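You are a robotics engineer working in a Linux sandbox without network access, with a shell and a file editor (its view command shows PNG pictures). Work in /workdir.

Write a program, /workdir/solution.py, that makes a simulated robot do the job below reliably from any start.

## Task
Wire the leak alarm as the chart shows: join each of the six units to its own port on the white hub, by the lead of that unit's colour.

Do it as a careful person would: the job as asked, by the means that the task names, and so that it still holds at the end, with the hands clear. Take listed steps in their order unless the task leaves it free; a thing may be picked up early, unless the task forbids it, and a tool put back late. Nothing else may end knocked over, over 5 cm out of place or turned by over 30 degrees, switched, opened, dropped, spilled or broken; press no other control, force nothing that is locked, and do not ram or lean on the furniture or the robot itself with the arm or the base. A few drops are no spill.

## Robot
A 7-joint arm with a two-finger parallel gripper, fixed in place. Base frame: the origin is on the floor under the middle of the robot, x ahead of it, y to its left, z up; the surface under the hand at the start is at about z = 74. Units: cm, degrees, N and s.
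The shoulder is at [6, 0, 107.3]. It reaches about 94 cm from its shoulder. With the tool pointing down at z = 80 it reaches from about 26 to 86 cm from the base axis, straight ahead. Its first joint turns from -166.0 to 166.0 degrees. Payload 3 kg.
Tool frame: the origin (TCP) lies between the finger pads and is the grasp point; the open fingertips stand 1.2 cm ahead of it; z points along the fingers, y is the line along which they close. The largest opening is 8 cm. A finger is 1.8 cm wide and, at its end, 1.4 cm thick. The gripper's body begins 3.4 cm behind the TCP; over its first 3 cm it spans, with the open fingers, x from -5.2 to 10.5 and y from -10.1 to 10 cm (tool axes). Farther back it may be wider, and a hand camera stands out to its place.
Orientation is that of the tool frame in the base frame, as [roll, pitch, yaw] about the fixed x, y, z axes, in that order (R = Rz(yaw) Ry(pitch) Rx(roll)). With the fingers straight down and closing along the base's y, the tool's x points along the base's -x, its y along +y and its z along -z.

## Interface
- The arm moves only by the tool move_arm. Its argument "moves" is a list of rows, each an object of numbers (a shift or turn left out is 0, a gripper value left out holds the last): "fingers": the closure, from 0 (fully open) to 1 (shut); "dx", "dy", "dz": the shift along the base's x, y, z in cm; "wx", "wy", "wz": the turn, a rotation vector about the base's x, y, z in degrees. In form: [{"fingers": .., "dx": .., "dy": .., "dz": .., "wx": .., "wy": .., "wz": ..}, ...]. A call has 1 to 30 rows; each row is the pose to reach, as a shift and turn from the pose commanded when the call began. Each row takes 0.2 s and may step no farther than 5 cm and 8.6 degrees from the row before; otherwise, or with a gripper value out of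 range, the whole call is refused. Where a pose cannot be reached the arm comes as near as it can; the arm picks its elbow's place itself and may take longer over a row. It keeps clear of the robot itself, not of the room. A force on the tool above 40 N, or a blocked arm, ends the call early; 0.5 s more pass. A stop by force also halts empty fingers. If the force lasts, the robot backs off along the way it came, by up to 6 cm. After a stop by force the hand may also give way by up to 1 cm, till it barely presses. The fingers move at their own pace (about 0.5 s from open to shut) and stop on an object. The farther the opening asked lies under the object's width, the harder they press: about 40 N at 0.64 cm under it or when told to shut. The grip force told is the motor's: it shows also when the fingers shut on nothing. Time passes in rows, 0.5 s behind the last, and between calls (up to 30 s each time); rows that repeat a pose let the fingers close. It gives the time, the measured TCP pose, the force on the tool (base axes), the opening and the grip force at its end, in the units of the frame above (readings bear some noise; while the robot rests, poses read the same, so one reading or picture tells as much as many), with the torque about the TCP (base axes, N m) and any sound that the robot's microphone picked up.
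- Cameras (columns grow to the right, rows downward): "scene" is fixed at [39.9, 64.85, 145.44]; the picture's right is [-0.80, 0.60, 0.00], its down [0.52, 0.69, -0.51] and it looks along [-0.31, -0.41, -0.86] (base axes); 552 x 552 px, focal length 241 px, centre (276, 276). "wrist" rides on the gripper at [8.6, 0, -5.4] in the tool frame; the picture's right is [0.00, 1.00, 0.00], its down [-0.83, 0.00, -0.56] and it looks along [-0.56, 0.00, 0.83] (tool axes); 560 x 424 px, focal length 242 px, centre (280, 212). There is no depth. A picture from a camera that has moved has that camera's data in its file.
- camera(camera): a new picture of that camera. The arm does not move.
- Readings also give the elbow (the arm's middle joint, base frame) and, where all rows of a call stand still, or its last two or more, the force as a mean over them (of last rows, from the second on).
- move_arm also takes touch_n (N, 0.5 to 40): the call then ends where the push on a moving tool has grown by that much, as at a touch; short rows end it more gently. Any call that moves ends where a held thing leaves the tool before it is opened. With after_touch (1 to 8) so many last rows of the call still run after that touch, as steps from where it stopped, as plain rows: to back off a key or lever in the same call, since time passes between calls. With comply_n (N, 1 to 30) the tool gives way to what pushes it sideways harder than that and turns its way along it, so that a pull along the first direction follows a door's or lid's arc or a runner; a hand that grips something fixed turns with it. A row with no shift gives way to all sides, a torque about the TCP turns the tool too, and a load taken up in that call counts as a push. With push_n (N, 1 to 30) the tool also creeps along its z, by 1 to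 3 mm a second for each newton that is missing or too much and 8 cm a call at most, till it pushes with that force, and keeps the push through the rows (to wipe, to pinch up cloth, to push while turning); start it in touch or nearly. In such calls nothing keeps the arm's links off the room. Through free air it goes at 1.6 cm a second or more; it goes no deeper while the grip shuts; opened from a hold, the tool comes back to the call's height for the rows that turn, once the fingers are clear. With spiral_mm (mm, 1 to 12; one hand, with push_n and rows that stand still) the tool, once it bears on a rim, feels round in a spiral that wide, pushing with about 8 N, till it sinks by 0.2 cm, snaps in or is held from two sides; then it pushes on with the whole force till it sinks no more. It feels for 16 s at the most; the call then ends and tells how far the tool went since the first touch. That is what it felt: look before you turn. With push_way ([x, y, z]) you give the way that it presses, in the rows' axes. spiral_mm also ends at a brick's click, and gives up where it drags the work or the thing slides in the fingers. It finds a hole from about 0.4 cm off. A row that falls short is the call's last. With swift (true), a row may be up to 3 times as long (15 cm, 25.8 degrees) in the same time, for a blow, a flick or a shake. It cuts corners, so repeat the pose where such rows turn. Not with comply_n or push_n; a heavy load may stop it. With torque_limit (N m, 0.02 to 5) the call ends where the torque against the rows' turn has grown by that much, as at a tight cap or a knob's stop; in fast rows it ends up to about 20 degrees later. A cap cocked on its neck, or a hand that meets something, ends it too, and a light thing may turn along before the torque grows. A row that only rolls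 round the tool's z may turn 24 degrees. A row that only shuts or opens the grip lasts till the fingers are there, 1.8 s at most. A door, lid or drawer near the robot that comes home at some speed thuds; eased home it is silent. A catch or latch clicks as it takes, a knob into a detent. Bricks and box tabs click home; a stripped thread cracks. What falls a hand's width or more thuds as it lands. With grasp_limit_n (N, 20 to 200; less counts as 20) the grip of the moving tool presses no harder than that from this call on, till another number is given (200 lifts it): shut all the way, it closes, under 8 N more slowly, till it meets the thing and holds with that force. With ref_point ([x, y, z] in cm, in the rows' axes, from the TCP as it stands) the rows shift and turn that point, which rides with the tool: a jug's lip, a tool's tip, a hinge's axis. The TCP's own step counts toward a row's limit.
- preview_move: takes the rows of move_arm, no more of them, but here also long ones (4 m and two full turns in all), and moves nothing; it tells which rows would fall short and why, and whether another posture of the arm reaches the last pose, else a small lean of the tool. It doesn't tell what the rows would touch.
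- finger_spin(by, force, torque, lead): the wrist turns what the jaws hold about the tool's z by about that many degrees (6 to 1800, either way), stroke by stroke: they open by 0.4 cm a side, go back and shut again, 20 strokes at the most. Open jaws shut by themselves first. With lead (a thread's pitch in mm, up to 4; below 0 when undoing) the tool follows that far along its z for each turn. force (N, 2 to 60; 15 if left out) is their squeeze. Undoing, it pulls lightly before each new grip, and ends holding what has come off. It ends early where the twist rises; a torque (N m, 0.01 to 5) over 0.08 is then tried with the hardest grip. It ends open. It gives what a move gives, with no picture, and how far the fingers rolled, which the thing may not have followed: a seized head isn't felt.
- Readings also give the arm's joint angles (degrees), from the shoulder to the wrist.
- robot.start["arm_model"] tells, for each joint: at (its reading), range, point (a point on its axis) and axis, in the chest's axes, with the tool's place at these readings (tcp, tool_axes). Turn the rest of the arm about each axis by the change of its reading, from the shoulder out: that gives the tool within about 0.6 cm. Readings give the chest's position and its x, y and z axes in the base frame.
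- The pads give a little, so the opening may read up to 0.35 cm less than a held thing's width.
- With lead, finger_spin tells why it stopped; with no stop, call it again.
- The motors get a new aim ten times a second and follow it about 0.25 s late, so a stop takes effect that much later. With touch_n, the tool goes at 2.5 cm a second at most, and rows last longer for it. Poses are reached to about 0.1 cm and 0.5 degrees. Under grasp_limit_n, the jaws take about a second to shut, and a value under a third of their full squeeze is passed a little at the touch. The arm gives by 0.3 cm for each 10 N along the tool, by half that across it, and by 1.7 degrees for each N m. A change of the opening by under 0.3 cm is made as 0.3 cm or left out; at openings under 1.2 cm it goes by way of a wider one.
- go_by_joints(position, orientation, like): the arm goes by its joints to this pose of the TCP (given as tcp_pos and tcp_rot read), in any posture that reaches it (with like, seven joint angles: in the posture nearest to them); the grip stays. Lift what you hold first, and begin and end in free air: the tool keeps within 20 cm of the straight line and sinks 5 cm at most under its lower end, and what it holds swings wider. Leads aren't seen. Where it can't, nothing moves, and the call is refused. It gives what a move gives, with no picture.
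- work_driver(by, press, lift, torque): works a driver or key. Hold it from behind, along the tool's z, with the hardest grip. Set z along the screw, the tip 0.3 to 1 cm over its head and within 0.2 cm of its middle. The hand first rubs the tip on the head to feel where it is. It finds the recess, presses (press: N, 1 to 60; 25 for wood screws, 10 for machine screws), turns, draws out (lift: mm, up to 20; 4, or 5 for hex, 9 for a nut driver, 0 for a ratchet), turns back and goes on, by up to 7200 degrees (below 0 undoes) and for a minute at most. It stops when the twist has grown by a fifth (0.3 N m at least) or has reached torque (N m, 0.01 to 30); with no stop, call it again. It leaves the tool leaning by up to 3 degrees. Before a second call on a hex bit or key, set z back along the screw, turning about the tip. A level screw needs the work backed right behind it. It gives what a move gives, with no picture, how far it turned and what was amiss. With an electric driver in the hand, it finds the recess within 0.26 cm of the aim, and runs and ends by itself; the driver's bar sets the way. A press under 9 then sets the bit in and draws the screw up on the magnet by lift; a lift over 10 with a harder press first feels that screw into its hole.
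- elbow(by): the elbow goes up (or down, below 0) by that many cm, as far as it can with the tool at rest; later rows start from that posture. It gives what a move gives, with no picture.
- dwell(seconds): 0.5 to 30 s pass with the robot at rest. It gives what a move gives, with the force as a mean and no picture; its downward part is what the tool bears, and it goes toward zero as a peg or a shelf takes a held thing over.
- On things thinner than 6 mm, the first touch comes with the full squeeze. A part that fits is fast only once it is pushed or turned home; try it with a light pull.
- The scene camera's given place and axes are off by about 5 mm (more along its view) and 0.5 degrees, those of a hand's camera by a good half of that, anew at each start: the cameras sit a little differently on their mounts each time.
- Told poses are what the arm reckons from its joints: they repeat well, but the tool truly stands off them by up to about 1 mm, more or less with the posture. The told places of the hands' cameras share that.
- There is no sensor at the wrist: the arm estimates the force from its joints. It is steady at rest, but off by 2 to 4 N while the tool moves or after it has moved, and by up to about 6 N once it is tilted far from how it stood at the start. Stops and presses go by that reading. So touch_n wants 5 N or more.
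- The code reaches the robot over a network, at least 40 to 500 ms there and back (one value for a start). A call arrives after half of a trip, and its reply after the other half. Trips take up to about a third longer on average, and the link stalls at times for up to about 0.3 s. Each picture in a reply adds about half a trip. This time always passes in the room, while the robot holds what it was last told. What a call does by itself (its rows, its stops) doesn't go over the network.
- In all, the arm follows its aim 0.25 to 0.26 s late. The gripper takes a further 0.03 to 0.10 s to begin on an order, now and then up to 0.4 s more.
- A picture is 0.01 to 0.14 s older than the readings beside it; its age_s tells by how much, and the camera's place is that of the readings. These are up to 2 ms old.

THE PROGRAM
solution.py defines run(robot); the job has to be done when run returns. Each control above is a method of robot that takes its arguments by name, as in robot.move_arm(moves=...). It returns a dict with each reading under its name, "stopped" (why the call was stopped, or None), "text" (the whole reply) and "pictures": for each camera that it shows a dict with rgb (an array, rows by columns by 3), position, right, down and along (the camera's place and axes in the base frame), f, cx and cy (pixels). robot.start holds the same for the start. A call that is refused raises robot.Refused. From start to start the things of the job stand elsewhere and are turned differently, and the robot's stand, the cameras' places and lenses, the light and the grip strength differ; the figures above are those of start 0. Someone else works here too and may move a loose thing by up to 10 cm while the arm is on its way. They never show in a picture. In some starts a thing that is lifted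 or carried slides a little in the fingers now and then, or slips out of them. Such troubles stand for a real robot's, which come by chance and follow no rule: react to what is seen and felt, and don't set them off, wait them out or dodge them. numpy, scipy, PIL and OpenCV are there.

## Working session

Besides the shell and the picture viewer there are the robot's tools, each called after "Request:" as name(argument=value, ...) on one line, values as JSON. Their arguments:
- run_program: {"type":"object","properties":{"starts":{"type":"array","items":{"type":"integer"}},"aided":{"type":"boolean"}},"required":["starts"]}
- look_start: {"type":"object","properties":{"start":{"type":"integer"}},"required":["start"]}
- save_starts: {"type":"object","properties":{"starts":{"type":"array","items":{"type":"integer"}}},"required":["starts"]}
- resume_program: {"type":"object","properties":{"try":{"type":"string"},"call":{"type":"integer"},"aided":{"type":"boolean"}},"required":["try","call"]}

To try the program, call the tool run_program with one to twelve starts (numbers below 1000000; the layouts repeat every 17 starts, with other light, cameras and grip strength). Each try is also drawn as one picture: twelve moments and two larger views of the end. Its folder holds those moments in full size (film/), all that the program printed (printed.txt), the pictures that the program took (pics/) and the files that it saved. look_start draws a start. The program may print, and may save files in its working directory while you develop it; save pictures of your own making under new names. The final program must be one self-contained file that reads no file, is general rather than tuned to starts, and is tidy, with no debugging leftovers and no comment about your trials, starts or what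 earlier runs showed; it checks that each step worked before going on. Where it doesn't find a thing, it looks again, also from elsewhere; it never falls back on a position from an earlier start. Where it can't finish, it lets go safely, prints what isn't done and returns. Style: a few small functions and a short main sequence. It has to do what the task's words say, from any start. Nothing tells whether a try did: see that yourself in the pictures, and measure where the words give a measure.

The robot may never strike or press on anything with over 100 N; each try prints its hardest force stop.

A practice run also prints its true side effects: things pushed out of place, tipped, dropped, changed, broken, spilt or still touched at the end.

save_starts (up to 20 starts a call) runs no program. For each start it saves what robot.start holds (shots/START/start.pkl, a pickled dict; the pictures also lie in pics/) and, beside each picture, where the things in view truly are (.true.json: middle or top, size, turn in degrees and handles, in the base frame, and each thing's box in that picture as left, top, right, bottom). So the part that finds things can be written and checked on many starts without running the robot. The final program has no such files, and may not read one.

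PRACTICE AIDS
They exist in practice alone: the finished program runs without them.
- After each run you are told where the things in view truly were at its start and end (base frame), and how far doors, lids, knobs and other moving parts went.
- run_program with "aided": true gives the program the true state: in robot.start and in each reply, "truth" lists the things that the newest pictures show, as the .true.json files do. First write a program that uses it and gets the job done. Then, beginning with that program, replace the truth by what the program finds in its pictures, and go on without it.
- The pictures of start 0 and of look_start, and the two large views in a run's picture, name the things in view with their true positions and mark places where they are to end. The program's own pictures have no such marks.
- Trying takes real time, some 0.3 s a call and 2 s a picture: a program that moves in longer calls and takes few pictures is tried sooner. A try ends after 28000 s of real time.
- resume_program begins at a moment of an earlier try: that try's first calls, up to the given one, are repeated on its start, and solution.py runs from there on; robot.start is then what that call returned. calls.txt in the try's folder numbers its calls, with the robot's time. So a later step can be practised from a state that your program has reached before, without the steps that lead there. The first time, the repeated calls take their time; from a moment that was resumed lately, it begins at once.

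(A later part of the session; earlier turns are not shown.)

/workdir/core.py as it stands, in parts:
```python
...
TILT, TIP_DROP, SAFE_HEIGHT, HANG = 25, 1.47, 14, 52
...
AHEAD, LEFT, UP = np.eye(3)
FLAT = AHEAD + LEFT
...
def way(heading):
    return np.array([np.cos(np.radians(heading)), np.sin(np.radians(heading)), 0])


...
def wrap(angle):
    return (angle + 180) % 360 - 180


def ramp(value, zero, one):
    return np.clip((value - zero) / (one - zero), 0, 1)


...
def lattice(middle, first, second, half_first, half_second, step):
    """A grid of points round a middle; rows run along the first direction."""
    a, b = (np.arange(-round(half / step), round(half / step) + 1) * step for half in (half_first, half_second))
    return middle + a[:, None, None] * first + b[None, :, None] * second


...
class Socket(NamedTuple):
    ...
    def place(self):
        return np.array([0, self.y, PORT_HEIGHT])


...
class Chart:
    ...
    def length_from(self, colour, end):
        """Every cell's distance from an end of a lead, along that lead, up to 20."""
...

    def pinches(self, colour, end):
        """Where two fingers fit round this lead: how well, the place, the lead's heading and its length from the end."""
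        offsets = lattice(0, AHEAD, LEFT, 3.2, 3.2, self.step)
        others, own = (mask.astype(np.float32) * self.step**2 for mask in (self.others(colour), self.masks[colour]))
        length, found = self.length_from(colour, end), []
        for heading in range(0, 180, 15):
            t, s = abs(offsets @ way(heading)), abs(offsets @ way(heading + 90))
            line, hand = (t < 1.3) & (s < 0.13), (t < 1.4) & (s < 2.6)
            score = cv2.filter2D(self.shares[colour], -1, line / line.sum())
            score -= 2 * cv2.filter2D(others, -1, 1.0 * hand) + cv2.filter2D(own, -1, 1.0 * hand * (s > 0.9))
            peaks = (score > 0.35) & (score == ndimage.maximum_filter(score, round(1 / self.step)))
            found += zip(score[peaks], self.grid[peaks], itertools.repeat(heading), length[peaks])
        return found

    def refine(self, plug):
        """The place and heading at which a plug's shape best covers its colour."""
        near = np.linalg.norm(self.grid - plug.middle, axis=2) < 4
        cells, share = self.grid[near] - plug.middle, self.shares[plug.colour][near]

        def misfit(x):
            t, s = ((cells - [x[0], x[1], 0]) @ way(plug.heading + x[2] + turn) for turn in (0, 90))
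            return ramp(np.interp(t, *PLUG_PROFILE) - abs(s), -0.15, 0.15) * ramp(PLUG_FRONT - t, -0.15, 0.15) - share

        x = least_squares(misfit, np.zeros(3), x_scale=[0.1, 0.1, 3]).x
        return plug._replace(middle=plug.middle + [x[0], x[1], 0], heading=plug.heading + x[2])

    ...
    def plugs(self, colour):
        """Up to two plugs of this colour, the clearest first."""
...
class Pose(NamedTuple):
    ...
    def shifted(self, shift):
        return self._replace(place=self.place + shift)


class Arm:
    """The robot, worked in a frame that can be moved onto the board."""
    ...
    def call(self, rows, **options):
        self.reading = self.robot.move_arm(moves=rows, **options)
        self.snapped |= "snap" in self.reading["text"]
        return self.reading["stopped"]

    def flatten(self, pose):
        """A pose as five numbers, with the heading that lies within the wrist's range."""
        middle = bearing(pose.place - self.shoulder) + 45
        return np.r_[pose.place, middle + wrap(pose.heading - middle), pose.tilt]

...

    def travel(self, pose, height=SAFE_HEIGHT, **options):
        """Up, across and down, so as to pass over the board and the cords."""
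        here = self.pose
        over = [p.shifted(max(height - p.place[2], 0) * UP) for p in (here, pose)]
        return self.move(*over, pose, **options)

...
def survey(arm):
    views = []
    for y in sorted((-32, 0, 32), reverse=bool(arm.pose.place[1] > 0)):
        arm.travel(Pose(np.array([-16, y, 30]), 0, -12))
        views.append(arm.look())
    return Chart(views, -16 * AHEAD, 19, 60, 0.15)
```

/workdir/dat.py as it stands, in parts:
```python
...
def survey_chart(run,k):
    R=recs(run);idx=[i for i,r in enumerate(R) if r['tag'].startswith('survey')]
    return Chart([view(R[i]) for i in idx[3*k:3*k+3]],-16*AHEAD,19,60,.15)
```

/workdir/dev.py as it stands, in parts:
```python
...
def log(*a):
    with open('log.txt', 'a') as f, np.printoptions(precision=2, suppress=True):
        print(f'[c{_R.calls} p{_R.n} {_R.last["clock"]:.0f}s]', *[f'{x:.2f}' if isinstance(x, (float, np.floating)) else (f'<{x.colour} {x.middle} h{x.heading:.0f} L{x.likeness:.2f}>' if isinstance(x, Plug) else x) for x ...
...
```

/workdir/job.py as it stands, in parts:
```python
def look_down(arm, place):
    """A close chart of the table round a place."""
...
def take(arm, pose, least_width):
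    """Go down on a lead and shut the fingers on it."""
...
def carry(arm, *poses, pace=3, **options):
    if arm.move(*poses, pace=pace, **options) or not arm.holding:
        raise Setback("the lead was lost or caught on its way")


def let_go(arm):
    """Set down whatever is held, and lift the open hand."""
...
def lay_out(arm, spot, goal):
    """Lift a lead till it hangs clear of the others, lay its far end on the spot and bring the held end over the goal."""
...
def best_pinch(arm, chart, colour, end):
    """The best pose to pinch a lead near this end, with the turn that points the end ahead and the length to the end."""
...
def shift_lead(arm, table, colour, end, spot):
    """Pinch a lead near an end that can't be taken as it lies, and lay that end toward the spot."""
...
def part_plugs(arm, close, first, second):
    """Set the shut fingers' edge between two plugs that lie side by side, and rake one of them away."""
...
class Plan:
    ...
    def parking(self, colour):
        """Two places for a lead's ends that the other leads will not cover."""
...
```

```bash
cd /workdir && cat job.py && echo ------- && cat rk.py && echo ------- && cat dev.py && echo ---- && cat lg.sh && cat sv.py
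```

```text
def look_down(arm, place):
    """A close chart of the table round a place."""
    pose = Pose(np.array([min(place[0] + 6, -2), place[1], SAFE_HEIGHT]), 0, -10)
    while not arm.reaches(pose) and pose.tilt < 4:
        pose = Pose(pose.place + 0.8 * way(bearing(arm.shoulder - pose.place)), 0, pose.tilt + 2)
    arm.travel(pose, opening=2.2)
    return Chart([arm.look()], place, 7, 7, 0.08)


def grasp_pose(plug):
    return Pose(plug.along(-0.8) * FLAT + (TIP_DROP + 0.08) * UP, plug.heading)


def take(arm, pose, least_width):
    """Go down on a lead and shut the fingers on it."""
    if not arm.move(pose.shifted(1.3 * UP), touch_n=12, pace=1):
        arm.move(pose, touch_n=7, pace=0.2)
    short = arm.pose.place[2] - pose.place[2]
    width = arm.grip(0) if short < 0.22 else 0
    log('take', short, width, arm.reading['finger_force'])
    if not least_width < width < 1.3:
        arm.misses.append(pose.place)
        raise Setback("the fingers did not close on the lead")


def pick(arm, plug):
    """Take a plug from behind, fingers leaning forward; gives where its front lies from the TCP."""
    arm.travel(grasp_pose(plug).shifted(4 * UP))
    share = filled(arm.look(), plug)
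    log('hover', share, *[p for p in true_plugs(arm, plug.colour) if np.linalg.norm(p.middle - plug.middle) < 3])
    if share < 0.6:
        arm.misses.append(plug.middle)
        raise Setback("the plug is no longer where it was")
    take(arm, grasp_pose(plug), 0.9)
    return (way(plug.heading) @ (plug.middle - arm.pose.place) + PLUG_FRONT) * AHEAD + (PLUG_RADIUS - arm.pose.place[2]) * UP


def carry(arm, *poses, pace=3, **options):
    if arm.move(*poses, pace=pace, **options) or not arm.holding:
        raise Setback("the lead was lost or caught on its way")


def let_go(arm):
    """Set down whatever is held, and lift the open hand."""
    here = arm.pose
    if arm.holding and here.place[2] > 2.5:
        low = here._replace(place=np.array([np.clip(here.place[0], -22, -13), here.place[1], 1.9]))
        arm.move(low.shifted(max(here.place[2] - 2, 4) * UP), low.shifted(3 * UP), pace=2)
        arm.move(low, touch_n=7, pace=0.3)
    arm.grip(2.2)
    arm.move(arm.pose.shifted(max(SAFE_HEIGHT - arm.pose.place[2], 0) * UP), pace=2)


def lay_out(arm, spot, goal):
    """Lift a lead till it hangs clear of the others, lay its far end on the spot and bring the held end over the goal."""
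    here = arm.pose
    carry(arm, here.shifted(8 * UP), Pose(np.array([-14, here.place[1], HANG]), here.heading), touch_n=12)
    carry(arm, Pose(spot + 6 * AHEAD + HANG * UP))
    arm.robot.dwell(seconds=1)
    turn = np.array([-22, (2 * spot[1] + goal[1]) / 3, 28])
    carry(arm, Pose(spot + 6 * AHEAD + 42 * UP), Pose(turn), Pose(goal * FLAT + 12 * UP), pace=2)


def push_home(arm):
    """Push the held plug ahead, harder and then feeling for the hole, till it snaps in."""
    for options in (dict(push_n=18), dict(push_n=30), dict(push_n=30, spiral_mm=5), dict(push_n=30)):
        if not arm.snapped:
            arm.call([{}] * 5, push_way=arm.turn.apply(AHEAD).tolist(), **options)
            log('push', *options.values(), arm.pose.place, arm.turn.inv().apply(arm.reading['ft_force']), arm.reading['gripper_width'], arm.snapped)
    return arm.snapped


def leave(arm):
    arm.grip(1.5)
    arm.move(arm.pose.shifted(2.5 * UP - 0.5 * AHEAD), pace=1)


def insert(arm, front, socket):
    seat = Pose(socket.place - front)
    carry(arm, seat.shifted(-7 * AHEAD + 3 * UP), seat.shifted(-(PIN[socket.colour] + 1) * AHEAD), pace=2)
    share = filled(arm.look(), Plug(socket.colour, arm.pose.place + front - PLUG_FRONT * AHEAD, 0))
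    log('pre', socket.name, share, seat.place, *[p._replace(middle=p.along(PLUG_FRONT) - arm.pose.place - front) for p in true_plugs(arm, socket.colour) if np.linalg.norm(p.middle - arm.pose.place) < 3])
    if share < 0.3:
        raise Setback("the plug does not sit right in the fingers")
    arm.snapped = False
    arm.move(seat.shifted(0.3 * AHEAD), touch_n=7, pace=0.2)
    log('touch', arm.pose.place - seat.place)
    if not push_home(arm):
        arm.look(); log('NOSNAP', *true_plugs(arm, socket.colour))
        arm.move(seat.shifted(-3 * AHEAD), pace=0.5)
        raise Setback("the plug did not snap in")
    leave(arm)
    arm.seated.append(socket)


def missed(arm, place):
    return sum(np.linalg.norm((place - miss) * FLAT) < 1.5 for miss in arm.misses)


def awkwardness(arm, chart, plug):
    pose = grasp_pose(plug)
    return chart.clutter(plug) + (not arm.fits(pose)) + missed(arm, pose.place) // 2 + (plug.likeness < 0.9)


def best_pinch(arm, chart, colour, end):
    """The best pose to pinch a lead near this end, with the turn that points the end ahead and the length to the end."""
    options = []
    for score, place, heading, length in chart.pinches(colour, end):
        heading += 180 * ((end - place) @ way(heading) < 0)
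        for turn in (0, 180):
            pose = Pose(place * FLAT + 1.27 * UP, wrap(heading + turn), 0)
            options.append((0.04 * length + 0.001 * abs(pose.heading) + 0.5 * missed(arm, place) - score, pose, turn, length))
    for _, pose, turn, length in sorted(options, key=lambda option: option[0]):
        if arm.fits(pose):
            return pose, turn, length
    arm.misses.append(end)
    raise Setback("there is no room for the fingers")


def shift_lead(arm, table, colour, end, spot):
    """Pinch a lead near an end that can't be taken as it lies, and lay that end toward the spot."""
    rough, turn, length = best_pinch(arm, table, colour, end)
    pose, _, _ = best_pinch(arm, look_down(arm, rough.place), colour, rough.place * FLAT)
    turn += 180 * (abs(wrap(pose.heading - rough.heading)) > 90)
    for anchor in (socket.place * FLAT for socket in arm.seated if socket.colour == colour):
        slack = max(np.linalg.norm(pose.place - anchor), 36 - length)
        spot = anchor + (spot - anchor) * min(slack / np.linalg.norm(spot - anchor), 1)
    log('SHIFT', colour, end, pose.place, pose.heading, turn, length, spot)
    arm.travel(pose.shifted(4 * UP), opening=2.0)
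    take(arm, pose, 0.15)
    carry(arm, pose.shifted(9 * UP), Pose(spot + 10 * UP, turn, 0), Pose(spot - min(length, 6) * AHEAD + 4 * UP, turn, 0), touch_n=10)
    let_go(arm)


def part_plugs(arm, close, first, second):
    """Set the shut fingers' edge between two plugs that lie side by side, and rake one of them away."""
    middle = (first.middle + second.middle) / 2 * FLAT
    axis = first.heading + (wrap(2 * (second.heading - first.heading))) / 4
    for heading in sorted((wrap(axis + 90), wrap(axis - 90)), key=abs):
        start = Pose(middle + 0.3 * way(heading) + (TIP_DROP + 0.25) * UP, heading)
        stop = start.shifted(-7 * way(heading))
        if arm.fits(start) and arm.fits(stop) and close.room(first.colour)[np.linalg.norm(close.grid - middle, axis=2) < 1].max() > 4:
            log('RAKE', first, second, heading)
            arm.misses.append(middle)
            arm.travel(start.shifted(2 * UP), opening=0)
            arm.move(start, touch_n=6, pace=0.15)
            log('raking', arm.pose.place - start.place)
            arm.move(start.shifted(-2 * way(heading)), stop, touch_n=14, pace=0.4)
            let_go(arm)
            return True
    return False


def roomiest(arm, table, colour, penalty):
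    """The place within reach that has most room for a plug, less a penalty by its y."""
    places, room = table.grid[::7, ::7].reshape(-1, 3) * FLAT, table.room(colour)[::7, ::7].ravel()
    cost = penalty(places[:, 1]) + 0.25 * abs(places[:, 0] + 16) + 10 * (abs(places[:, 0] + 18) > 6) - np.minimum(room, 7)
    return next(places[k] for k in np.argsort(cost) if arm.reaches(Pose(places[k] + 2 * UP, 0, 5)))


class Plan:
    """What to do next, judged from a survey of the table."""

    def __init__(self, arm, sockets):
        self.arm, self.table = arm, survey(arm)
        self.ends, self.open = {}, {}
        for socket in sockets:
            self.ends.setdefault(socket.colour, []).append(socket.y)
            if socket not in arm.seated:
                self.open.setdefault(socket.colour, []).append(socket)
        self.plugs = {colour: self.table.plugs(colour)[:len(left)] for colour, left in self.open.items()}

    def depth(self, colour, y):
        """How deep y lies in the stretch that this lead will cover when it is plugged in."""
        return np.minimum(y - min(self.ends[colour]), max(self.ends[colour]) - y) + 3

    def blocked(self, colour, others):
        return any(self.depth(colour, plug.middle[1]) > 0 for other in others for plug in self.plugs[other])

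    def detours(self, first, colours):
        """How many of these leads have to be put aside, if this one is taken first and no plug is to be buried."""
        rest = colours - {first}
        return self.blocked(first, rest) + min((self.detours(colour, rest) for colour in rest), default=0)

    def choose(self, parked):
        """The lead to take, its plug (or None), and whether it is only to be put out of the way."""
        options = []
        for colour, left in self.open.items():
            blocked = len(left) == 2 and self.blocked(colour, set(self.open) - {colour})
            cost = self.detours(colour, set(self.open)) + blocked * (0.2 + 2 * parked.count(colour)) if len(left) == 2 else -9
            crossed = any(self.table.touch(colour, other) for other in self.ends if other != colour)
            park = blocked and parked.count(colour) < 2
            for plug in self.plugs[colour]:
                trouble = min(3 * awkwardness(self.arm, self.table, plug), 2.5) + missed(self.arm, plug.middle) + 6 * crossed * self.table.pinned(plug)
                options.append((cost + trouble + 0.005 * abs(left[0].y), colour, plug, park))
            options.append((cost + 9, colour, None, park))
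        return min(options, key=lambda option: option[0])[1:]

    def landing(self, colour):
        """Where the free end of a lead should lie while the other end is in its socket."""
        unit, port = self.ends[colour]
        loose = np.array([p.middle[1] for other in self.open if other != colour for p in self.plugs[other]])

        def penalty(y):
            swept = (loose > np.minimum(y, unit)[:, None] - 3) & (loose < np.maximum(y, unit)[:, None] + 3)
            return 0.06 * abs(y - port) + 0.3 * np.maximum(8 - abs(y - unit), 0) + 10 * (abs(y - unit) > 25) + 0.8 * swept.sum(axis=1)

        return roomiest(self.arm, self.table, colour, penalty)

    def parking(self, colour):
        """Two places for a lead's ends that the other leads will not cover."""
        def covered(y):
            return sum(4 * ramp(self.depth(other, y), -3, 0) for other in self.open if other != colour) + 0.02 * abs(y)

        near = roomiest(self.arm, self.table, colour, covered)
        return near, roomiest(self.arm, self.table, colour, lambda y: covered(y) + 0.8 * abs(abs(y - near[1]) - 11))


def work(arm, sockets, parked):
    """Put one more plug in, or bring a lead to where that can be done."""
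    plan = Plan(arm, sockets)
    colour, seen, park = plan.choose(parked)
    socket, begun = plan.open[colour][0], len(plan.open[colour]) == 1
    goal, spot = plan.parking(colour) if park else (socket.place - 12 * AHEAD, plan.landing(colour))
    aside = spot if begun else plan.parking(colour)[0]
    log('NEXT', colour, 'PARK' if park else socket.name, seen, goal[:2], spot[:2])
    if seen is None:
        cells = plan.table.grid[plan.table.masks[colour]]
        if not len(cells):
            raise Setback("a lead is not to be seen")
        return shift_lead(arm, plan.table, colour, cells[np.linalg.norm(cells - plan.ends[colour][0] * LEFT, axis=1).argmax()], aside)
    close = look_down(arm, seen.middle)
    near = sorted(map(close.refine, close.plugs(colour)), key=lambda p: np.linalg.norm(p.middle - seen.middle))
    if not near or np.linalg.norm(near[0].middle - seen.middle) > 2.5:
        arm.misses.append(seen.middle)
        raise Setback("the plug is no longer where it was")
    plug = near[0]
    log('top', plug, close.clutter(plug), arm.fits(grasp_pose(plug)))
    if awkwardness(arm, close, plug) > 0.15:
        if not (len(near) == 2 and np.linalg.norm(near[1].middle - plug.middle) < 3.3 and part_plugs(arm, close, *near)):
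            shift_lead(arm, plan.table, colour, plug.middle, aside)
        return
    front = pick(arm, plug)
    if begun:
        carry(arm, arm.pose.shifted(12 * UP), Pose(goal * FLAT + 16 * UP), pace=2)
    else:
        lay_out(arm, spot, goal)
    if park:
        parked.append(colour)
        let_go(arm)
    else:
        insert(arm, front, socket)


def inspect(arm):
    """Look at every seated plug from above, and strike off those that are not home."""
    for y in (22.5, 0, -22.5):
        arm.travel(Pose(np.array([-2, y, 18]), 0, -5))
        row = Chart([arm.look()], y * LEFT - 3 * AHEAD, 4, 10, 0.05, PORT_HEIGHT)
        for socket in [s for s in arm.seated if abs(s.y - y) < 9]:
            gap = row.gap(socket)
            log('gap', socket.colour, socket.name, gap)
            if gap is None:
                arm.seated.remove(socket)


def run(robot):
    arm, parked = Arm(robot), []
    sockets = find_board(arm)
    for _ in range(26):
        if len(arm.seated) == len(sockets):
            inspect(arm)
        if len(arm.seated) == len(sockets):
            break
        try:
            work(arm, sockets, parked)
        except Setback as why:
            log('SETBACK', why, arm.reading['stopped'], arm.pose.place)
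            let_go(arm)
    survey(arm)
    log('END', len(arm.seated), _)
-------

def run(robot):
    import pickle
    arm=Arm(robot)
    arm.origin=np.array([54.22,46.95,73.94]);arm.turn=Rotation.from_euler('z',45.06,degrees=True);arm.mount=np.array([0.07,-0.01,-0.61,0.15,-0.02,-0.25]);arm.shoulder=np.array([-67.29,.97,33.36])
    for k in range(3):
        table=survey(arm)
        P=table.plugs('blue'); log('seen',*P)
        if len(P)==2 and np.linalg.norm(P[0].middle-P[1].middle)>3.5: break
        close=look_down(arm,P[0].middle)
        near=list(map(close.refine,close.plugs('blue')));log('near',*near)
        log(part_plugs(arm,close,*near))
-------


# ---- development wrapper ----
import pickle as _pickle, sys as _sys
class _Logged:
    def __init__(s, robot):
        s._r = robot; s.start = robot.start; s.Refused = robot.Refused; s.n = 0; s.calls = 0; s.last = robot.start; s.truth = None
    def __getattr__(s, name):
        def call(**kw):
            r = getattr(s._r, name)(**kw); s.calls += 1
            if name == 'camera':
                s.truth = r.get('truth')
                f = _sys._getframe(1); arm = f.f_locals.get('self'); g = f.f_back if f.f_back.f_code.co_name != 'look' else f.f_back.f_back; tag = '/'.join(x.f_code.co_name for x in (g, g.f_back))
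                pic = dict(r['pictures']['wrist']); pic['rgb'] = cv2.imencode('.png', pic['rgb'])[1]
                _pickle.dump(dict(pic=pic, truth=r.get('truth'), call=s.calls, tag=tag, origin=arm.origin, turn=arm.turn.as_quat(), mount=arm.mount, shoulder=arm.shoulder,
                                  state={k: v for k, v in s.last.items() if k not in ('pictures', 'truth')}), open(f'p{s.n:03d}.pkl', 'wb'))
                s.n += 1
            elif 'tcp_pos' in r:
                s.last = r
                odd = [l for l in r['text'].split('\n') if l.startswith(('heard', 'the tool went', 'stopped', 'row ', 'fell', 'short')) or ':' not in l]
                odd = [l[:110] for l in odd if 'changed by as much' not in l and 'sank and bears' not in l]
                if odd: log('  .', _sys._getframe(3).f_code.co_name, *odd)
            return r
        return call
_R = None
def log(*a):
    with open('log.txt', 'a') as f, np.printoptions(precision=2, suppress=True):
        print(f'[c{_R.calls} p{_R.n} {_R.last["clock"]:.0f}s]', *[f'{x:.2f}' if isinstance(x, (float, np.floating)) else (f'<{x.colour} {x.middle} h{x.heading:.0f} L{x.likeness:.2f}>' if isinstance(x, Plug) else x) for x in a], file=f)
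def true_plugs(arm, colour):
    out = []
    for t in _R.truth or []:
        if t['name'] == colour + ' plug':
            h = t.get('yaw', 0) + 90 - arm.turn.as_euler('ZYX', degrees=True)[0]
            out.append(Plug(colour, arm.turn.inv().apply(np.array(t['centre']) - arm.origin) - way(h) * (0.2 if PIN[colour] > 1 else -0.05), wrap(h), t.get('tilt', 90) - 90.))
    return out
_run = run
def run(robot):
    global _R
    _R = _Logged(robot)
    try:
        _run(_R)
    except Exception:
        import traceback; log(traceback.format_exc()); raise
----
#!/bin/bash
# compact log: lg.sh RUN [pattern]
grep -E "${2:-NEXT|SHIFT|SETBACK|NOSNAP|END|stopped|Trace|Error}" runs/$1/log.txt | sed -E 's/np\.(float64|int64)//g; s/array//g; s/ +/ /g; s/([0-9]\.[0-9])[0-9]+/\1/g; s/ p-?0>/>/g; s/ 0\.6 ?\]/]/g; s/; the commanded pose[^[]*//; s/Pose\(place=//; s/<[a-z]+ /</g' | cut -c1-${3:-170}
from dat import *
ims=[]
for a in sys.argv[1:]:
    r,_,sel=a.partition(':'); S=surveys(r)
    ims+=[S[int(i)] for i in sel.split(',')] if sel else S
tile(ims,3)
```

```bash
cd /workdir && cat > rk.py <<'EOF'

def run(robot):
    arm=Arm(robot)
    arm.origin=np.array([54.22,46.95,73.94]);arm.turn=Rotation.from_euler('z',45.06,degrees=True);arm.mount=np.array([0.07,-0.01,-0.61,0.15,-0.02,-0.25]);arm.shoulder=np.array([-67.29,.97,33.36])
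    for k in range(3):
        table=survey(arm)
        P=table.plugs('blue'); log('seen',*P)
        if k and len(P)==2 and np.linalg.norm(P[0].middle-P[1].middle)>4.5: break
        close=look_down(arm,P[0].middle)
        near=list(map(close.refine,close.plugs('blue')));log('near',*near)
        if len(near)==2: log(part_plugs(arm,close,*near))
EOF
cat core.py job.py rk.py dev.py > solution.py; cat dat.py; cat mk.py; ls runs
```

```text
import pickle,glob,numpy as np,cv2,sys
from core import *
np.set_printoptions(precision=2,suppress=True,linewidth=200)
def rec(run,i): return pickle.load(open(f'runs/{run}/p{i:03d}.pkl','rb'))
def view(r):
    pic=dict(r['pic']);pic['rgb']=cv2.imdecode(pic['rgb'],1)
    v=View(pic,r['origin'],Rotation.from_quat(r['turn'])).remount(r['mount']);v.raw=pic['rgb'][:,:,::-1].copy();v.rec=r
    return v
def recs(run): return [pickle.load(open(f,'rb')) for f in sorted(glob.glob(f'runs/{run}/p[0-9][0-9][0-9].pkl'))]
def u8(im): return np.nan_to_num(im*150).clip(0,255).astype(np.uint8)[:,:,::-1]
COL=dict(red=(0,0,255),yellow=(0,220,255),green=(0,180,0),blue=(255,90,0),purple=(200,0,160),black=(0,0,0))
def shares_img(sh):
    im=np.full(sh['red'].shape+(3,),255.)
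    for k,s in sh.items(): im=im*(1-s[...,None])+s[...,None]*np.array(COL[k])
    return im.astype(np.uint8)
def label(im,t):
    im=np.ascontiguousarray(im);cv2.putText(im,str(t),(4,16),0,.55,(255,0,255),2);return im
def tile(ims,c,out='v/a.png'):
    ims=list(ims)
    while len(ims)%c: ims.append(ims[0]*0)
    cv2.imwrite(out,np.vstack([np.hstack(ims[i:i+c]) for i in range(0,len(ims),c)]))
def surveys(run,step=.2):
    R=recs(run);idx=[i for i,r in enumerate(R) if r['tag'].startswith('survey')];out=[]
    for k in range(0,len(idx)-2,3):
        V=[view(R[i]) for i in idx[k:k+3]]
        g=lattice(-15*AHEAD+.5*UP,AHEAD,LEFT,22,56,step)
        L=np.array([v.sample(g) for v in V]);d=np.array([np.linalg.norm(g-v.place,axis=2) for v in V])+1e3*np.isnan(L[...,0])
        out.append(label(u8(np.take_along_axis(L,d.argmin(0)[None,...,None],0)[0])[::-1,::-1],f'{run[4:]} p{idx[k]}'))
    return out

import core
core.log=lambda *a:None
def survey_chart(run,k):
    R=recs(run);idx=[i for i,r in enumerate(R) if r['tag'].startswith('survey')]
    return Chart([view(R[i]) for i in idx[3*k:3*k+3]],-16*AHEAD,19,60,.15)
from dat import *
ims=[]
for a in sys.argv[1:]:
    run,_,sel=a.partition(':')
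    for k in map(int,sel.split(',')):
        c=survey_chart(run,k); im=np.ascontiguousarray(shares_img({k:m*1. for k,m in c.masks.items()})[::-1,::-1])
        for col in c.masks:
            for p in c.plugs(col):
                u,v=int((60-p.middle[1])/.15),int((3-p.middle[0])/.15)
                cv2.putText(im,f'{p.likeness:.1f}/{c.pinned(p):.1f}/{c.clutter(p):.1f}',(u-25,v-12-12*(u//25%2)),0,.33,COL[col] if col!='yellow' else (0,130,160),1)
        ims.append(label(im,f'{run[4:]} {k}'))
tile(ims,2)
002_start0
003_start0
004_start0
005_start16
007_start0
007_start18
007_start2
007_start20
007_start22
007_start24
007_start4
007_start6
007_start8
008_start1
008_start8
009_start1
009_start8
010_start0
010_start1
010_start13
010_start2
011_start0
012_start0
```

Request:
resume_program(try="010_start0", call=252, aided=true)

```text
start 0: the program ran to its end; ended at 677 s after 19 calls; force stops 0; side effects: none; picture: runs/013_start0/film.png
truly, at the start (base frame, cm): blue lead middle [33.4, 37.2, 74.5]; blue plug middle [38.7, 49.3, 74.6], turned -37.0 degrees; blue plug middle [42.4, 47.0, 74.6], turned -39.0 degrees; green lead middle [17.6, 42.3, 74.2]; green plug middle [26.3, 52.2, 74.6], turned -47.0 degrees; green plug middle [29.0, 48.9, 74.6], turned -45.0 degrees; yellow lead middle [60.7, 6.9, 74.2]; yellow plug middle [62.9, 20.0, 74.6], turned -19.0 degrees; yellow plug middle [67.1, 18.5, 74.6], turned -19.0 degrees; red lead middle [37.6, 36.5, 74.3]; red plug middle [48.3, 44.1, 74.6], turned -60.0 degrees; red plug middle [49.8, 40.1, 74.6], turned -61.0 degrees; purple lead middle [23.9, 50.3, 74.2]; purple plug middle [30.8, 60.8, 74.6], turned -49.0 degrees; purple plug middle [34.5, 58.3, 74.6], turned -42.0 degrees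; black lead middle [44.9, 23.7, 74.2]
truly, at the end (base frame, cm): blue lead middle [4.3, 64.7, 74.9]; blue plug middle [15.2, 66.5, 74.6], turned 59.0 degrees; blue plug middle [14.0, 65.7, 74.6], turned 53.0 degrees; green lead middle [35.1, 49.2, 76.0]; green plug middle [48.3, 51.1, 78.8], turned -45.0 degrees; green plug middle [37.3, 62.0, 78.8], turned -45.0 degrees; yellow lead middle [38.4, 45.0, 75.8]; yellow plug middle [50.2, 49.1, 78.8], turned -45.0 degrees; yellow plug middle [42.6, 56.7, 78.8], turned -45.0 degrees; red lead middle [52.0, 27.6, 77.2]; red plug middle [42.7, 39.3, 74.6], turned 12.0 degrees; red plug middle [63.6, 35.3, 78.8], turned -45.0 degrees; purple lead middle [55.6, 28.6, 76.4]; purple plug middle [69.0, 30.1, 78.8], turned -45.0 degrees; purple plug middle [58.0, 41.0, 78.8], turned -45.0 degrees; black lead middle [44.1, 38.9, 75.7]
```

```bash
cd /workdir && cat runs/013_start0/log.txt; python sv.py 013_start0
```

```text
[c6 p3 645s] seen <blue [-9.85 43.2   0.6 ] h-30 L0.96> <blue [-12.85  45.3    0.6 ] h130 L0.90>
[c8 p4 651s] near <blue [-9.96 43.28  0.6 ] h-41 L1.02> <blue [-11.37  42.8    0.6 ] h-52 L0.88>
[c8 p4 651s] RAKE <blue [-9.96 43.28  0.6 ] h-41 L1.02> <blue [-11.37  42.8    0.6 ] h-52 L0.88> 43.93
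[c10 p4 658s] raking [0.08 0.1  0.86]
[c13 p4 667s] True
[c19 p7 677s] seen <blue [-13.9  41.4   0.6] h-60 L0.90> <blue [-17.35  48.     0.6 ] h130 L0.77>
```

View /workdir/v/a.png

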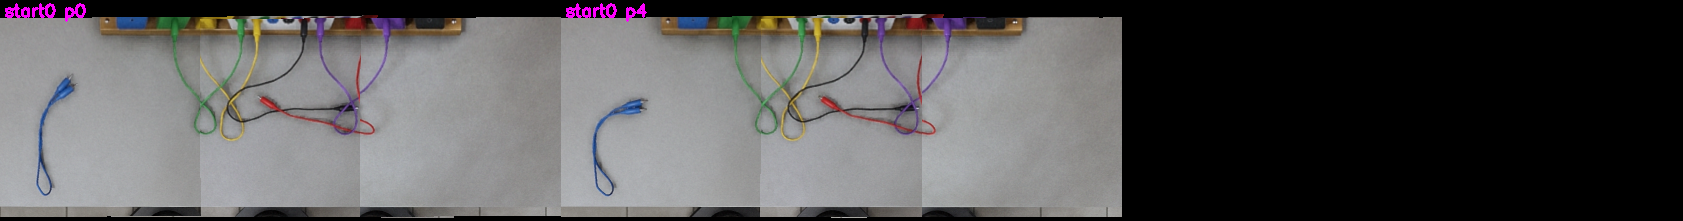

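```bash
cd /workdir && cat runs/013_start0/calls.txt | tail -22 | cut -c1-200; cat pv.py
```

```text
250 632.6 s move_arm
251 634.1 s move_arm
252 635.7 s move_arm
253 638.2 s move_arm
254 638.4 s camera
255 641.7 s move_arm
256 641.9 s camera
257 645.0 s move_arm
258 645.2 s camera
259 651.3 s move_arm
260 651.5 s camera
261 655.4 s move_arm
262 658.2 s move_arm
263 663.0 s move_arm
264 664.5 s move_arm
265 666.8 s move_arm
266 670.0 s move_arm
267 670.2 s camera
268 673.5 s move_arm
269 673.7 s camera
270 676.8 s move_arm
271 677.0 s camera
from dat import *
run=sys.argv[1];sc=float(sys.argv[3])
tile([label(cv2.resize(view(rec(run,int(i))).raw[::-1,::-1],None,fx=sc,fy=sc,interpolation=cv2.INTER_AREA),i) for i in sys.argv[4:]],int(sys.argv[2]))
```

```bash
cd /workdir
cat > t1.py <<'EOF'
from dat import *
def areas(c,col):
    offsets = lattice(0, AHEAD, LEFT, 3.2, 3.2, c.step); best=np.zeros(c.grid.shape[:2]);A=best.copy()
    for h in range(0,180,15):
        t, s = abs(offsets @ way(h)), abs(offsets @ way(h + 90))
        line=(t<1.3)&(s<.13); sc=cv2.filter2D(c.shares[col],-1,line/line.sum())
        band=(t<1.4)&(s<.9)
        a=cv2.filter2D(c.shares[col],-1,band/band.sum()*1.8)
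        A[sc>best]=a[sc>best];best=np.maximum(best,sc)
    pk=(best>.5)&(best==ndimage.maximum_filter(best,round(2/c.step)))
    return c.grid[pk],best[pk],A[pk]
for run,k in (('013_start0',0),('013_start0',1),('010_start0',0),('010_start1',0),('010_start2',0)):
    c=survey_chart(run,k)
    for col in c.masks:
        g,b,a=areas(c,col)
        if run[2]=='3' and col=='blue': print(np.c_[g[:,0],b,a].T)
        else: print(run,col,np.percentile(a,[20,50,70]) if len(a) else None,end='; ')
    print()
EOF
python t1.py
```

```text
013_start0 black [0.22 0.24 0.29]; 013_start0 red [0.27 0.35 0.42]; 013_start0 yellow [0.25 0.3  0.43]; 013_start0 green [0.28 0.3  0.32]; [[-30.7  -29.2  -29.05 -21.4  -16.45 -11.35 -11.35 -11.2  -11.2  -11.2  -11.05 -11.05 -11.05 -10.15]
 [  0.7    0.5    0.56   1.     0.99   1.     1.     1.     1.     1.     1.     1.     1.     1.  ]
 [  0.29   0.2    0.2    0.57   0.67   1.56   1.56   1.59   1.61   1.6    1.59   1.63   1.64   1.58]]
013_start0 purple [0.33 0.36 0.4 ]; 
013_start0 black [0.23 0.26 0.28]; 013_start0 red [0.3  0.41 1.15]; 013_start0 yellow [0.25 0.28 0.35]; 013_start0 green [0.26 0.3  0.34]; [[-31.15 -27.85 -22.45 -22.3  -22.15 -17.8  -14.95 -14.95]
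 [  0.67   0.61   1.     1.     1.     0.97   1.     1.  ]
 [  0.28   0.25   0.58   0.58   0.59   0.64   1.55   1.56]]
013_start0 purple [0.33 0.36 0.44]; 
010_start0 black [0.22 0.24 0.3 ]; 010_start0 red [0.27 1.1  1.15]; 010_start0 yellow [0.3  1.21 1.24]; 010_start0 green [0.23 1.09 1.11]; 010_start0 blue [0.29 1.01 1.05]; 010_start0 purple [0.2  1.07 1.1 ]; 
010_start1 black [0.2  0.25 0.92]; 010_start1 red [0.3  1.16 1.22]; 010_start1 yellow [0.25 0.31 1.25]; 010_start1 green [0.21 0.25 0.26]; 010_start1 blue [1.09 1.14 1.15]; 010_start1 purple [0.26 1.12 1.14]; 
010_start2 black [0.35 0.56 0.56]; 010_start2 red [0.32 0.39 1.25]; 010_start2 yellow [0.66 1.22 1.24]; 010_start2 green [0.99 1.11 1.13]; 010_start2 blue [0.25 0.3  1.07]; 010_start2 purple [0.27 0.73 1.11]; 
```

```bash
cd /workdir && for r in 010_start0 010_start1 010_start2; do echo $r; ./lg.sh $r 'SHIFT|take' 120 | grep -A1 SHIFT | grep -v '^--' | head -14; done
```

```text
010_start0
[c49 p19 111s] SHIFT red [-14.0 -4.3] ((0.8), ([-17.4, -5.0, 1.2]), heading=(15), tilt=0), 0, (3)) [-21.5 6. 0. ]
[c53 p19 119s] take 0.0 0.2 40.3
[c223 p69 540s] SHIFT blue [-9.9 2.3] ((0.0), ([-14.1, -8.7, 1.2]), heading=(-60), tilt=0), 180, (20)) [-15.5 48. 0. ]
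[c227 p69 549s] take 0.0 0.2 40.6
[c243 p74 609s] SHIFT blue [-11.4 33.5] ((0.7), ([-11.6, 41.7, 1.2]), heading=(-60), tilt=0), 0, (7)) [-15.5 48. 0. ]
[c247 p74 618s] take 0.0 0.2 40.4
[c262 p79 654s] SHIFT blue [-12.6 44.9] ((0.8), ([-13.9, 45.8, 1.2]), heading=(-45), tilt=0), 0, (1)) [-15.5 48. 0. ]
[c266 p79 663s] take 0.0 0.2 40.0
[c281 p84 696s] SHIFT blue [-12.2 48.9] ((0.9), ([-16.5 , 48.2, 1.2]), heading=(0), tilt=0), 0, (3)) [-15.5 36. 0. ]
[c285 p84 704s] take 0.0 0.2 39.4
[c300 p89 741s] SHIFT blue [-14.4 37.4] ((0.8), ([-19.2, 36.0, 1.2]), heading=(0), tilt=0), 0, (4)) [-15.5 48. 0. ]
[c304 p89 749s] take 0.0 0.2 39.6
[c319 p94 786s] SHIFT blue [-14.7 48.6] ((0.9), ([-18.1, 47.9, 1.2]), heading=(0), tilt=0), 0, (3)) [-15.5 36. 0. ]
[c323 p94 794s] take 0.0 0.4 40.1
010_start1
[c203 p64 490s] SHIFT blue [-4.2 -0.9] ((0.8), ([-12.4, -0.9, 1.2]), heading=(0), tilt=0), 0, (6)) [-15.5 43.5 0. ]
[c207 p64 498s] take -0.0 0.2 35.0
[c267 p82 656s] SHIFT green [-19.2 -38.8] ((0.6), ([-22.7 , -29.6, 1.2]), heading=(-60), tilt=0), 0, (10)) [-15.5 40.5 0
[c271 p82 666s] take 0.0 0.3 34.8
[c287 p87 726s] SHIFT green [-10.4 38.7] ((0.3), ([-9.8, 35.4, 1.2]), heading=(-45), tilt=0), 180, (3)) [-15.5 40.5 0. ]
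[c291 p87 734s] take -0.0 1.1 35.0
010_start2
[c263 p81 587s] SHIFT black [-15.0 -13.7] None [-15.5 -48. 0. ]
[c275 p86 604s] SHIFT black [-14.9 -13.7] None [-15.5 -48. 0. ]
[c297 p95 636s] SHIFT black [-12.7 -14.7] ((0.2), ([-11.6, -17.9, 1.2]), heading=(-45), tilt=0), 180, (3)) [-15.5 -48. 0
[c301 p95 644s] take 0.0 1.0 44.0
```

```bash
cd /workdir && python - <<'EOF'
import re
c=open('core.py').read()
old=c[c.index('    def pinches(self'):c.index('    def refine(self')]
new='''    def pinches(self, colour, end):
        """Where two fingers fit round one strand of a lead: how well, the place, its heading and its length from the end."""
        offsets = lattice(0, AHEAD, LEFT, 3.2, 3.2, self.step)
        others, own = (mask.astype(np.float32) * self.step**2 for mask in (self.others(colour), self.masks[colour]))
        length, found = self.length_from(colour, end), []
        for heading in range(0, 180, 15):
            t, s = abs(offsets @ way(heading)), abs(offsets @ way(heading + 90))
            line, band, hand = ((t < 1.35) & (s < half_width) for half_width in (0.13, 0.8, 2.3))
            score = cv2.filter2D(self.shares[colour], -1, line / line.sum())
            score -= 2 * cv2.filter2D(others, -1, 1.0 * hand) + 0.5 * cv2.filter2D(own, -1, 1.0 * (hand & ~band))
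            thickness = 1.6 * cv2.filter2D(self.shares[colour], -1, band / band.sum())
            score -= ramp(thickness, 0.42, 0.56)
            peaks = (score > 0.3) & (score == ndimage.maximum_filter(score, round(1 / self.step)))
            found += zip(score[peaks], self.grid[peaks], itertools.repeat(heading), length[peaks])
        return found

'''
c=c.replace(old,new); open('core.py','w').write(c)
j=open('job.py').read()
old=j[j.index('def lay_out'):j.index('def push_home')]
new='''def lay_out(arm, spot, goal, turn=0):
    """Lift a lead till it hangs clear of the others, lay its far end on the spot and bring the held end over the goal."""
    here, tilt = arm.pose, TILT * way(turn)[0]
    carry(arm, here.shifted(8 * UP), Pose(np.array([-14, here.place[1], HANG]), here.heading, tilt), touch_n=12)
    carry(arm, Pose(spot + 6 * AHEAD + HANG * UP, turn, tilt))
    arm.robot.dwell(seconds=1)
    path = spot + 6 * AHEAD + 42 * UP, np.array([-22, (2 * spot[1] + goal[1]) / 3, 28]), goal * FLAT + 12 * UP
    carry(arm, *(Pose(place, turn, tilt) for place in path), pace=2)


'''
j=j.replace(old,new)
old=j[j.index('def shift_lead'):j.index('def roomiest')]
new='''def shift_lead(arm, table, colour, end, goal, spot):
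    """Pinch a lead near an end that can't be taken as it lies, and lay that end toward the goal."""
    rough, turn, length = best_pinch(arm, table, colour, end)
    pose, _, _ = best_pinch(arm, look_down(arm, rough.place), colour, rough.place * FLAT)
    turn = (turn + 180 * (abs(wrap(pose.heading - rough.heading)) > 90)) % 360
    log('SHIFT', colour, end, pose.place, pose.heading, turn, length, goal, spot)
    arm.travel(pose.shifted(4 * UP), opening=1.6)
    take(arm, pose, 0.15)
    anchors = [socket.place * FLAT for socket in arm.seated if socket.colour == colour]
    for anchor in anchors:
        slack = max(np.linalg.norm(pose.place - anchor), 36 - length)
        goal = anchor + (goal - anchor) * min(slack / np.linalg.norm(goal - anchor), 1)
        carry(arm, pose.shifted(9 * UP), Pose(goal + 10 * UP, turn, 0), Pose(goal - min(length, 6) * AHEAD + 4 * UP, turn, 0), touch_n=10)
    if not anchors:
        lay_out(arm, spot, goal - min(length, 6) * AHEAD, turn)
    let_go(arm)


'''
j=j.replace(old,new)
j=j.replace("aside = spot if begun else plan.parking(colour)[0]","aside = (spot, spot) if begun else plan.parking(colour)")
j=j.replace("axis=1).argmax()], aside)","axis=1).argmax()], *aside)")
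j=j.replace('''        if not (len(near) == 2 and np.linalg.norm(near[1].middle - plug.middle) < 3.3 and part_plugs(arm, close, *near)):
            shift_lead(arm, plan.table, colour, plug.middle, aside)
        return
''','''        return shift_lead(arm, plan.table, colour, plug.middle, *aside)
''')
open('job.py','w').write(j)
EOF
cat > rk.py <<'EOF'

def run(robot):
    arm=Arm(robot)
    arm.origin=np.array([54.22,46.95,73.94]);arm.turn=Rotation.from_euler('z',45.06,degrees=True);arm.mount=np.array([0.07,-0.01,-0.61,0.15,-0.02,-0.25]);arm.shoulder=np.array([-67.29,.97,33.36])
    for k in range(3):
        table=survey(arm)
        P=table.plugs('blue'); log('seen',*P)
        if k==2: break
        try: shift_lead(arm,table,'blue',P[0].middle,np.array([-16.,30,0]),np.array([-16.,41,0]))
        except Setback as e: log(e); let_go(arm)
EOF
cat core.py job.py rk.py dev.py > solution.py; python -c "import solution"
```

```text
(no output)
```

Request:
resume_program(try="010_start0", call=252, aided=true)

```text
start 0: the program crashed; ended at 682 s after 17 calls; force stops 0; side effects: leak blue lead a is still touched; picture: runs/014_start0/film.png
truly, at the start (base frame, cm): blue lead middle [33.4, 37.2, 74.5]; blue plug middle [38.7, 49.3, 74.6], turned -37.0 degrees; blue plug middle [42.4, 47.0, 74.6], turned -39.0 degrees; green lead middle [17.6, 42.3, 74.2]; green plug middle [26.3, 52.2, 74.6], turned -47.0 degrees; green plug middle [29.0, 48.9, 74.6], turned -45.0 degrees; yellow lead middle [60.7, 6.9, 74.2]; yellow plug middle [62.9, 20.0, 74.6], turned -19.0 degrees; yellow plug middle [67.1, 18.5, 74.6], turned -19.0 degrees; red lead middle [37.6, 36.5, 74.3]; red plug middle [48.3, 44.1, 74.6], turned -60.0 degrees; red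 plug middle [49.8, 40.1, 74.6], turned -61.0 degrees; purple lead middle [23.9, 50.3, 74.2]; purple plug middle [30.8, 60.8, 74.6], turned -49.0 degrees; purple plug middle [34.5, 58.3, 74.6], turned -42.0 degrees; black lead middle [44.9, 23.7, 74.2]
truly, at the end (base frame, cm): blue lead middle [10.3, 63.8, 108.5]; blue plug middle [13.3, 66.7, 118.3], turned 70.0 degrees; blue plug middle [7.2, 63.8, 97.0], turned 102.0 degrees; green lead middle [35.1, 49.2, 76.0]; green plug middle [48.3, 51.1, 78.8], turned -45.0 degrees; green plug middle [37.3, 62.0, 78.8], turned -45.0 degrees; yellow lead middle [38.4, 45.0, 75.8]; yellow plug middle [50.2, 49.1, 78.8], turned -45.0 degrees; yellow plug middle [42.6, 56.7, 78.8], turned -45.0 degrees; red lead middle [52.0, 27.6, 77.2]; red plug middle [42.7, 39.3, 74.6], turned 12.0 degrees; red plug middle [63.6, 35.3, 78.8], turned -45.0 degrees; purple lead middle [55.6, 28.6, 76.4]; purple plug middle [69.0, 30.1, 78.8], turned -45.0 degrees; purple plug middle [58.0, 41.0, 78.8], turned -45.0 degrees; black lead middle [44.1, 38.9, 75.7]
Traceback (most recent call last):
  File "solution.py", line 763, in run
    _run(_R)
    ~~~~^^^^
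  File "solution.py", line 721, in run
    try: shift_lead(arm,table,'blue',P[0].middle,np.array([-16.,30,0]),np.array([-16.,41,0]))
         ~~~~~~~~~~^^^^^^^^^^^^^^^^^^^^^^^^^^^^^^^^^^^^^^^^^^^^^^^^^^^^^^^^^^^^^^^^^^^^^^^^^^
  File "solution.py", line 583, in shift_lead
    lay_out(arm, spot, goal - min(length, 6) * AHEAD, turn)
    ~~~~~~~^^^^^^^^^^^^^^^^^^^^^^^^^^^^^^^^^^^^^^^^^^^^^^^^
  File "solution.py", line 510, in lay_out
    carry(arm, *(Pose(place, turn, tilt) for place in path), pace=2)
    ~~~~~^^^^^^^^^^^^^^^^^^^^^^^^^^^^^^^^^^^^^^^^^^^^^^^^^^^^^^^^^^^
  File "solution.py", line 488, in carry
    if arm.move(*poses, pace=pace, **options) or not arm.holding:
       ~~~~~~~~^^^^^^^^^^^^^^^^^^^^^^^^^^^^^^
  File "solution.py", line 377, in move
    if self.call(rows, **options):
       ~~~~~~~~~^^^^^^^^^^^^^^^^^
  File "solution.py", line 353, in call
    self.reading = self.robot.move_arm(moves=rows, **options)
                   ~~~~~~~~~~~~~~~~~~~^^^^^^^^^^^^^^^^^^^^^^^
  File "solution.py", line 732, in call
    r = getattr(s._r, name)(**kw); s.calls += 1
Refused: row 1 steps farther than a row can; nothing moved
```

```bash
cd /workdir && cat runs/014_start0/log.txt | cut -c1-250 | head -20
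```

```text
[c6 p3 645s] seen <blue [-9.85 43.2   0.6 ] h-30 L0.96> <blue [-12.85  45.3    0.6 ] h130 L0.90>
[c8 p4 652s] SHIFT blue [-9.85 43.2   0.6 ] [-8.36 42.44  1.27] -15 180 1 [-16.  30.   0.] [-16.  41.   0.]
[c12 p4 660s] take 0.01 1.09 40.10
[c16 p4 682s] Traceback (most recent call last):
  File "solution.py", line 763, in run
    _run(_R)
    ~~~~^^^^
  File "solution.py", line 721, in run
    try: shift_lead(arm,table,'blue',P[0].middle,np.array([-16.,30,0]),np.array([-16.,41,0]))
         ~~~~~~~~~~^^^^^^^^^^^^^^^^^^^^^^^^^^^^^^^^^^^^^^^^^^^^^^^^^^^^^^^^^^^^^^^^^^^^^^^^^^
  File "solution.py", line 583, in shift_lead
    lay_out(arm, spot, goal - min(length, 6) * AHEAD, turn)
    ~~~~~~~^^^^^^^^^^^^^^^^^^^^^^^^^^^^^^^^^^^^^^^^^^^^^^^^
  File "solution.py", line 510, in lay_out
    carry(arm, *(Pose(place, turn, tilt) for place in path), pace=2)
    ~~~~~^^^^^^^^^^^^^^^^^^^^^^^^^^^^^^^^^^^^^^^^^^^^^^^^^^^^^^^^^^^
  File "solution.py", line 488, in carry
    if arm.move(*poses, pace=pace, **options) or not arm.holding:
       ~~~~~~~~^^^^^^^^^^^^^^^^^^^^^^^^^^^^^^
  File "solution.py", line 377, in move
```

```bash
cd /workdir && python - <<'EOF'
c=open('core.py').read()
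old=c[c.index("            if self.call(rows, **options):\n"):c.index("    def travel(")]
new='''            if self.call(rows, **options):
                return self.reading["stopped"]
            error = self.flatten(self.pose) - point
            if np.linalg.norm(error[:3]) > 1 or np.linalg.norm(wrap(error[3:])) > 4:
                log('SHORT', point, error, self.reading['text'])
                return "out of reach"

'''
c=c.replace(old,new); open('core.py','w').write(c)
EOF
cat core.py job.py rk.py dev.py > solution.py; python -c "import solution"; tail -8 runs/014_start0/calls.txt
```

```text
261 654.5 s move_arm
262 656.5 s move_arm
263 658.8 s move_arm
264 660.3 s move_arm
265 678.4 s move_arm
266 679.4 s move_arm
267 681.1 s dwell
268 682.0 s move_arm
```

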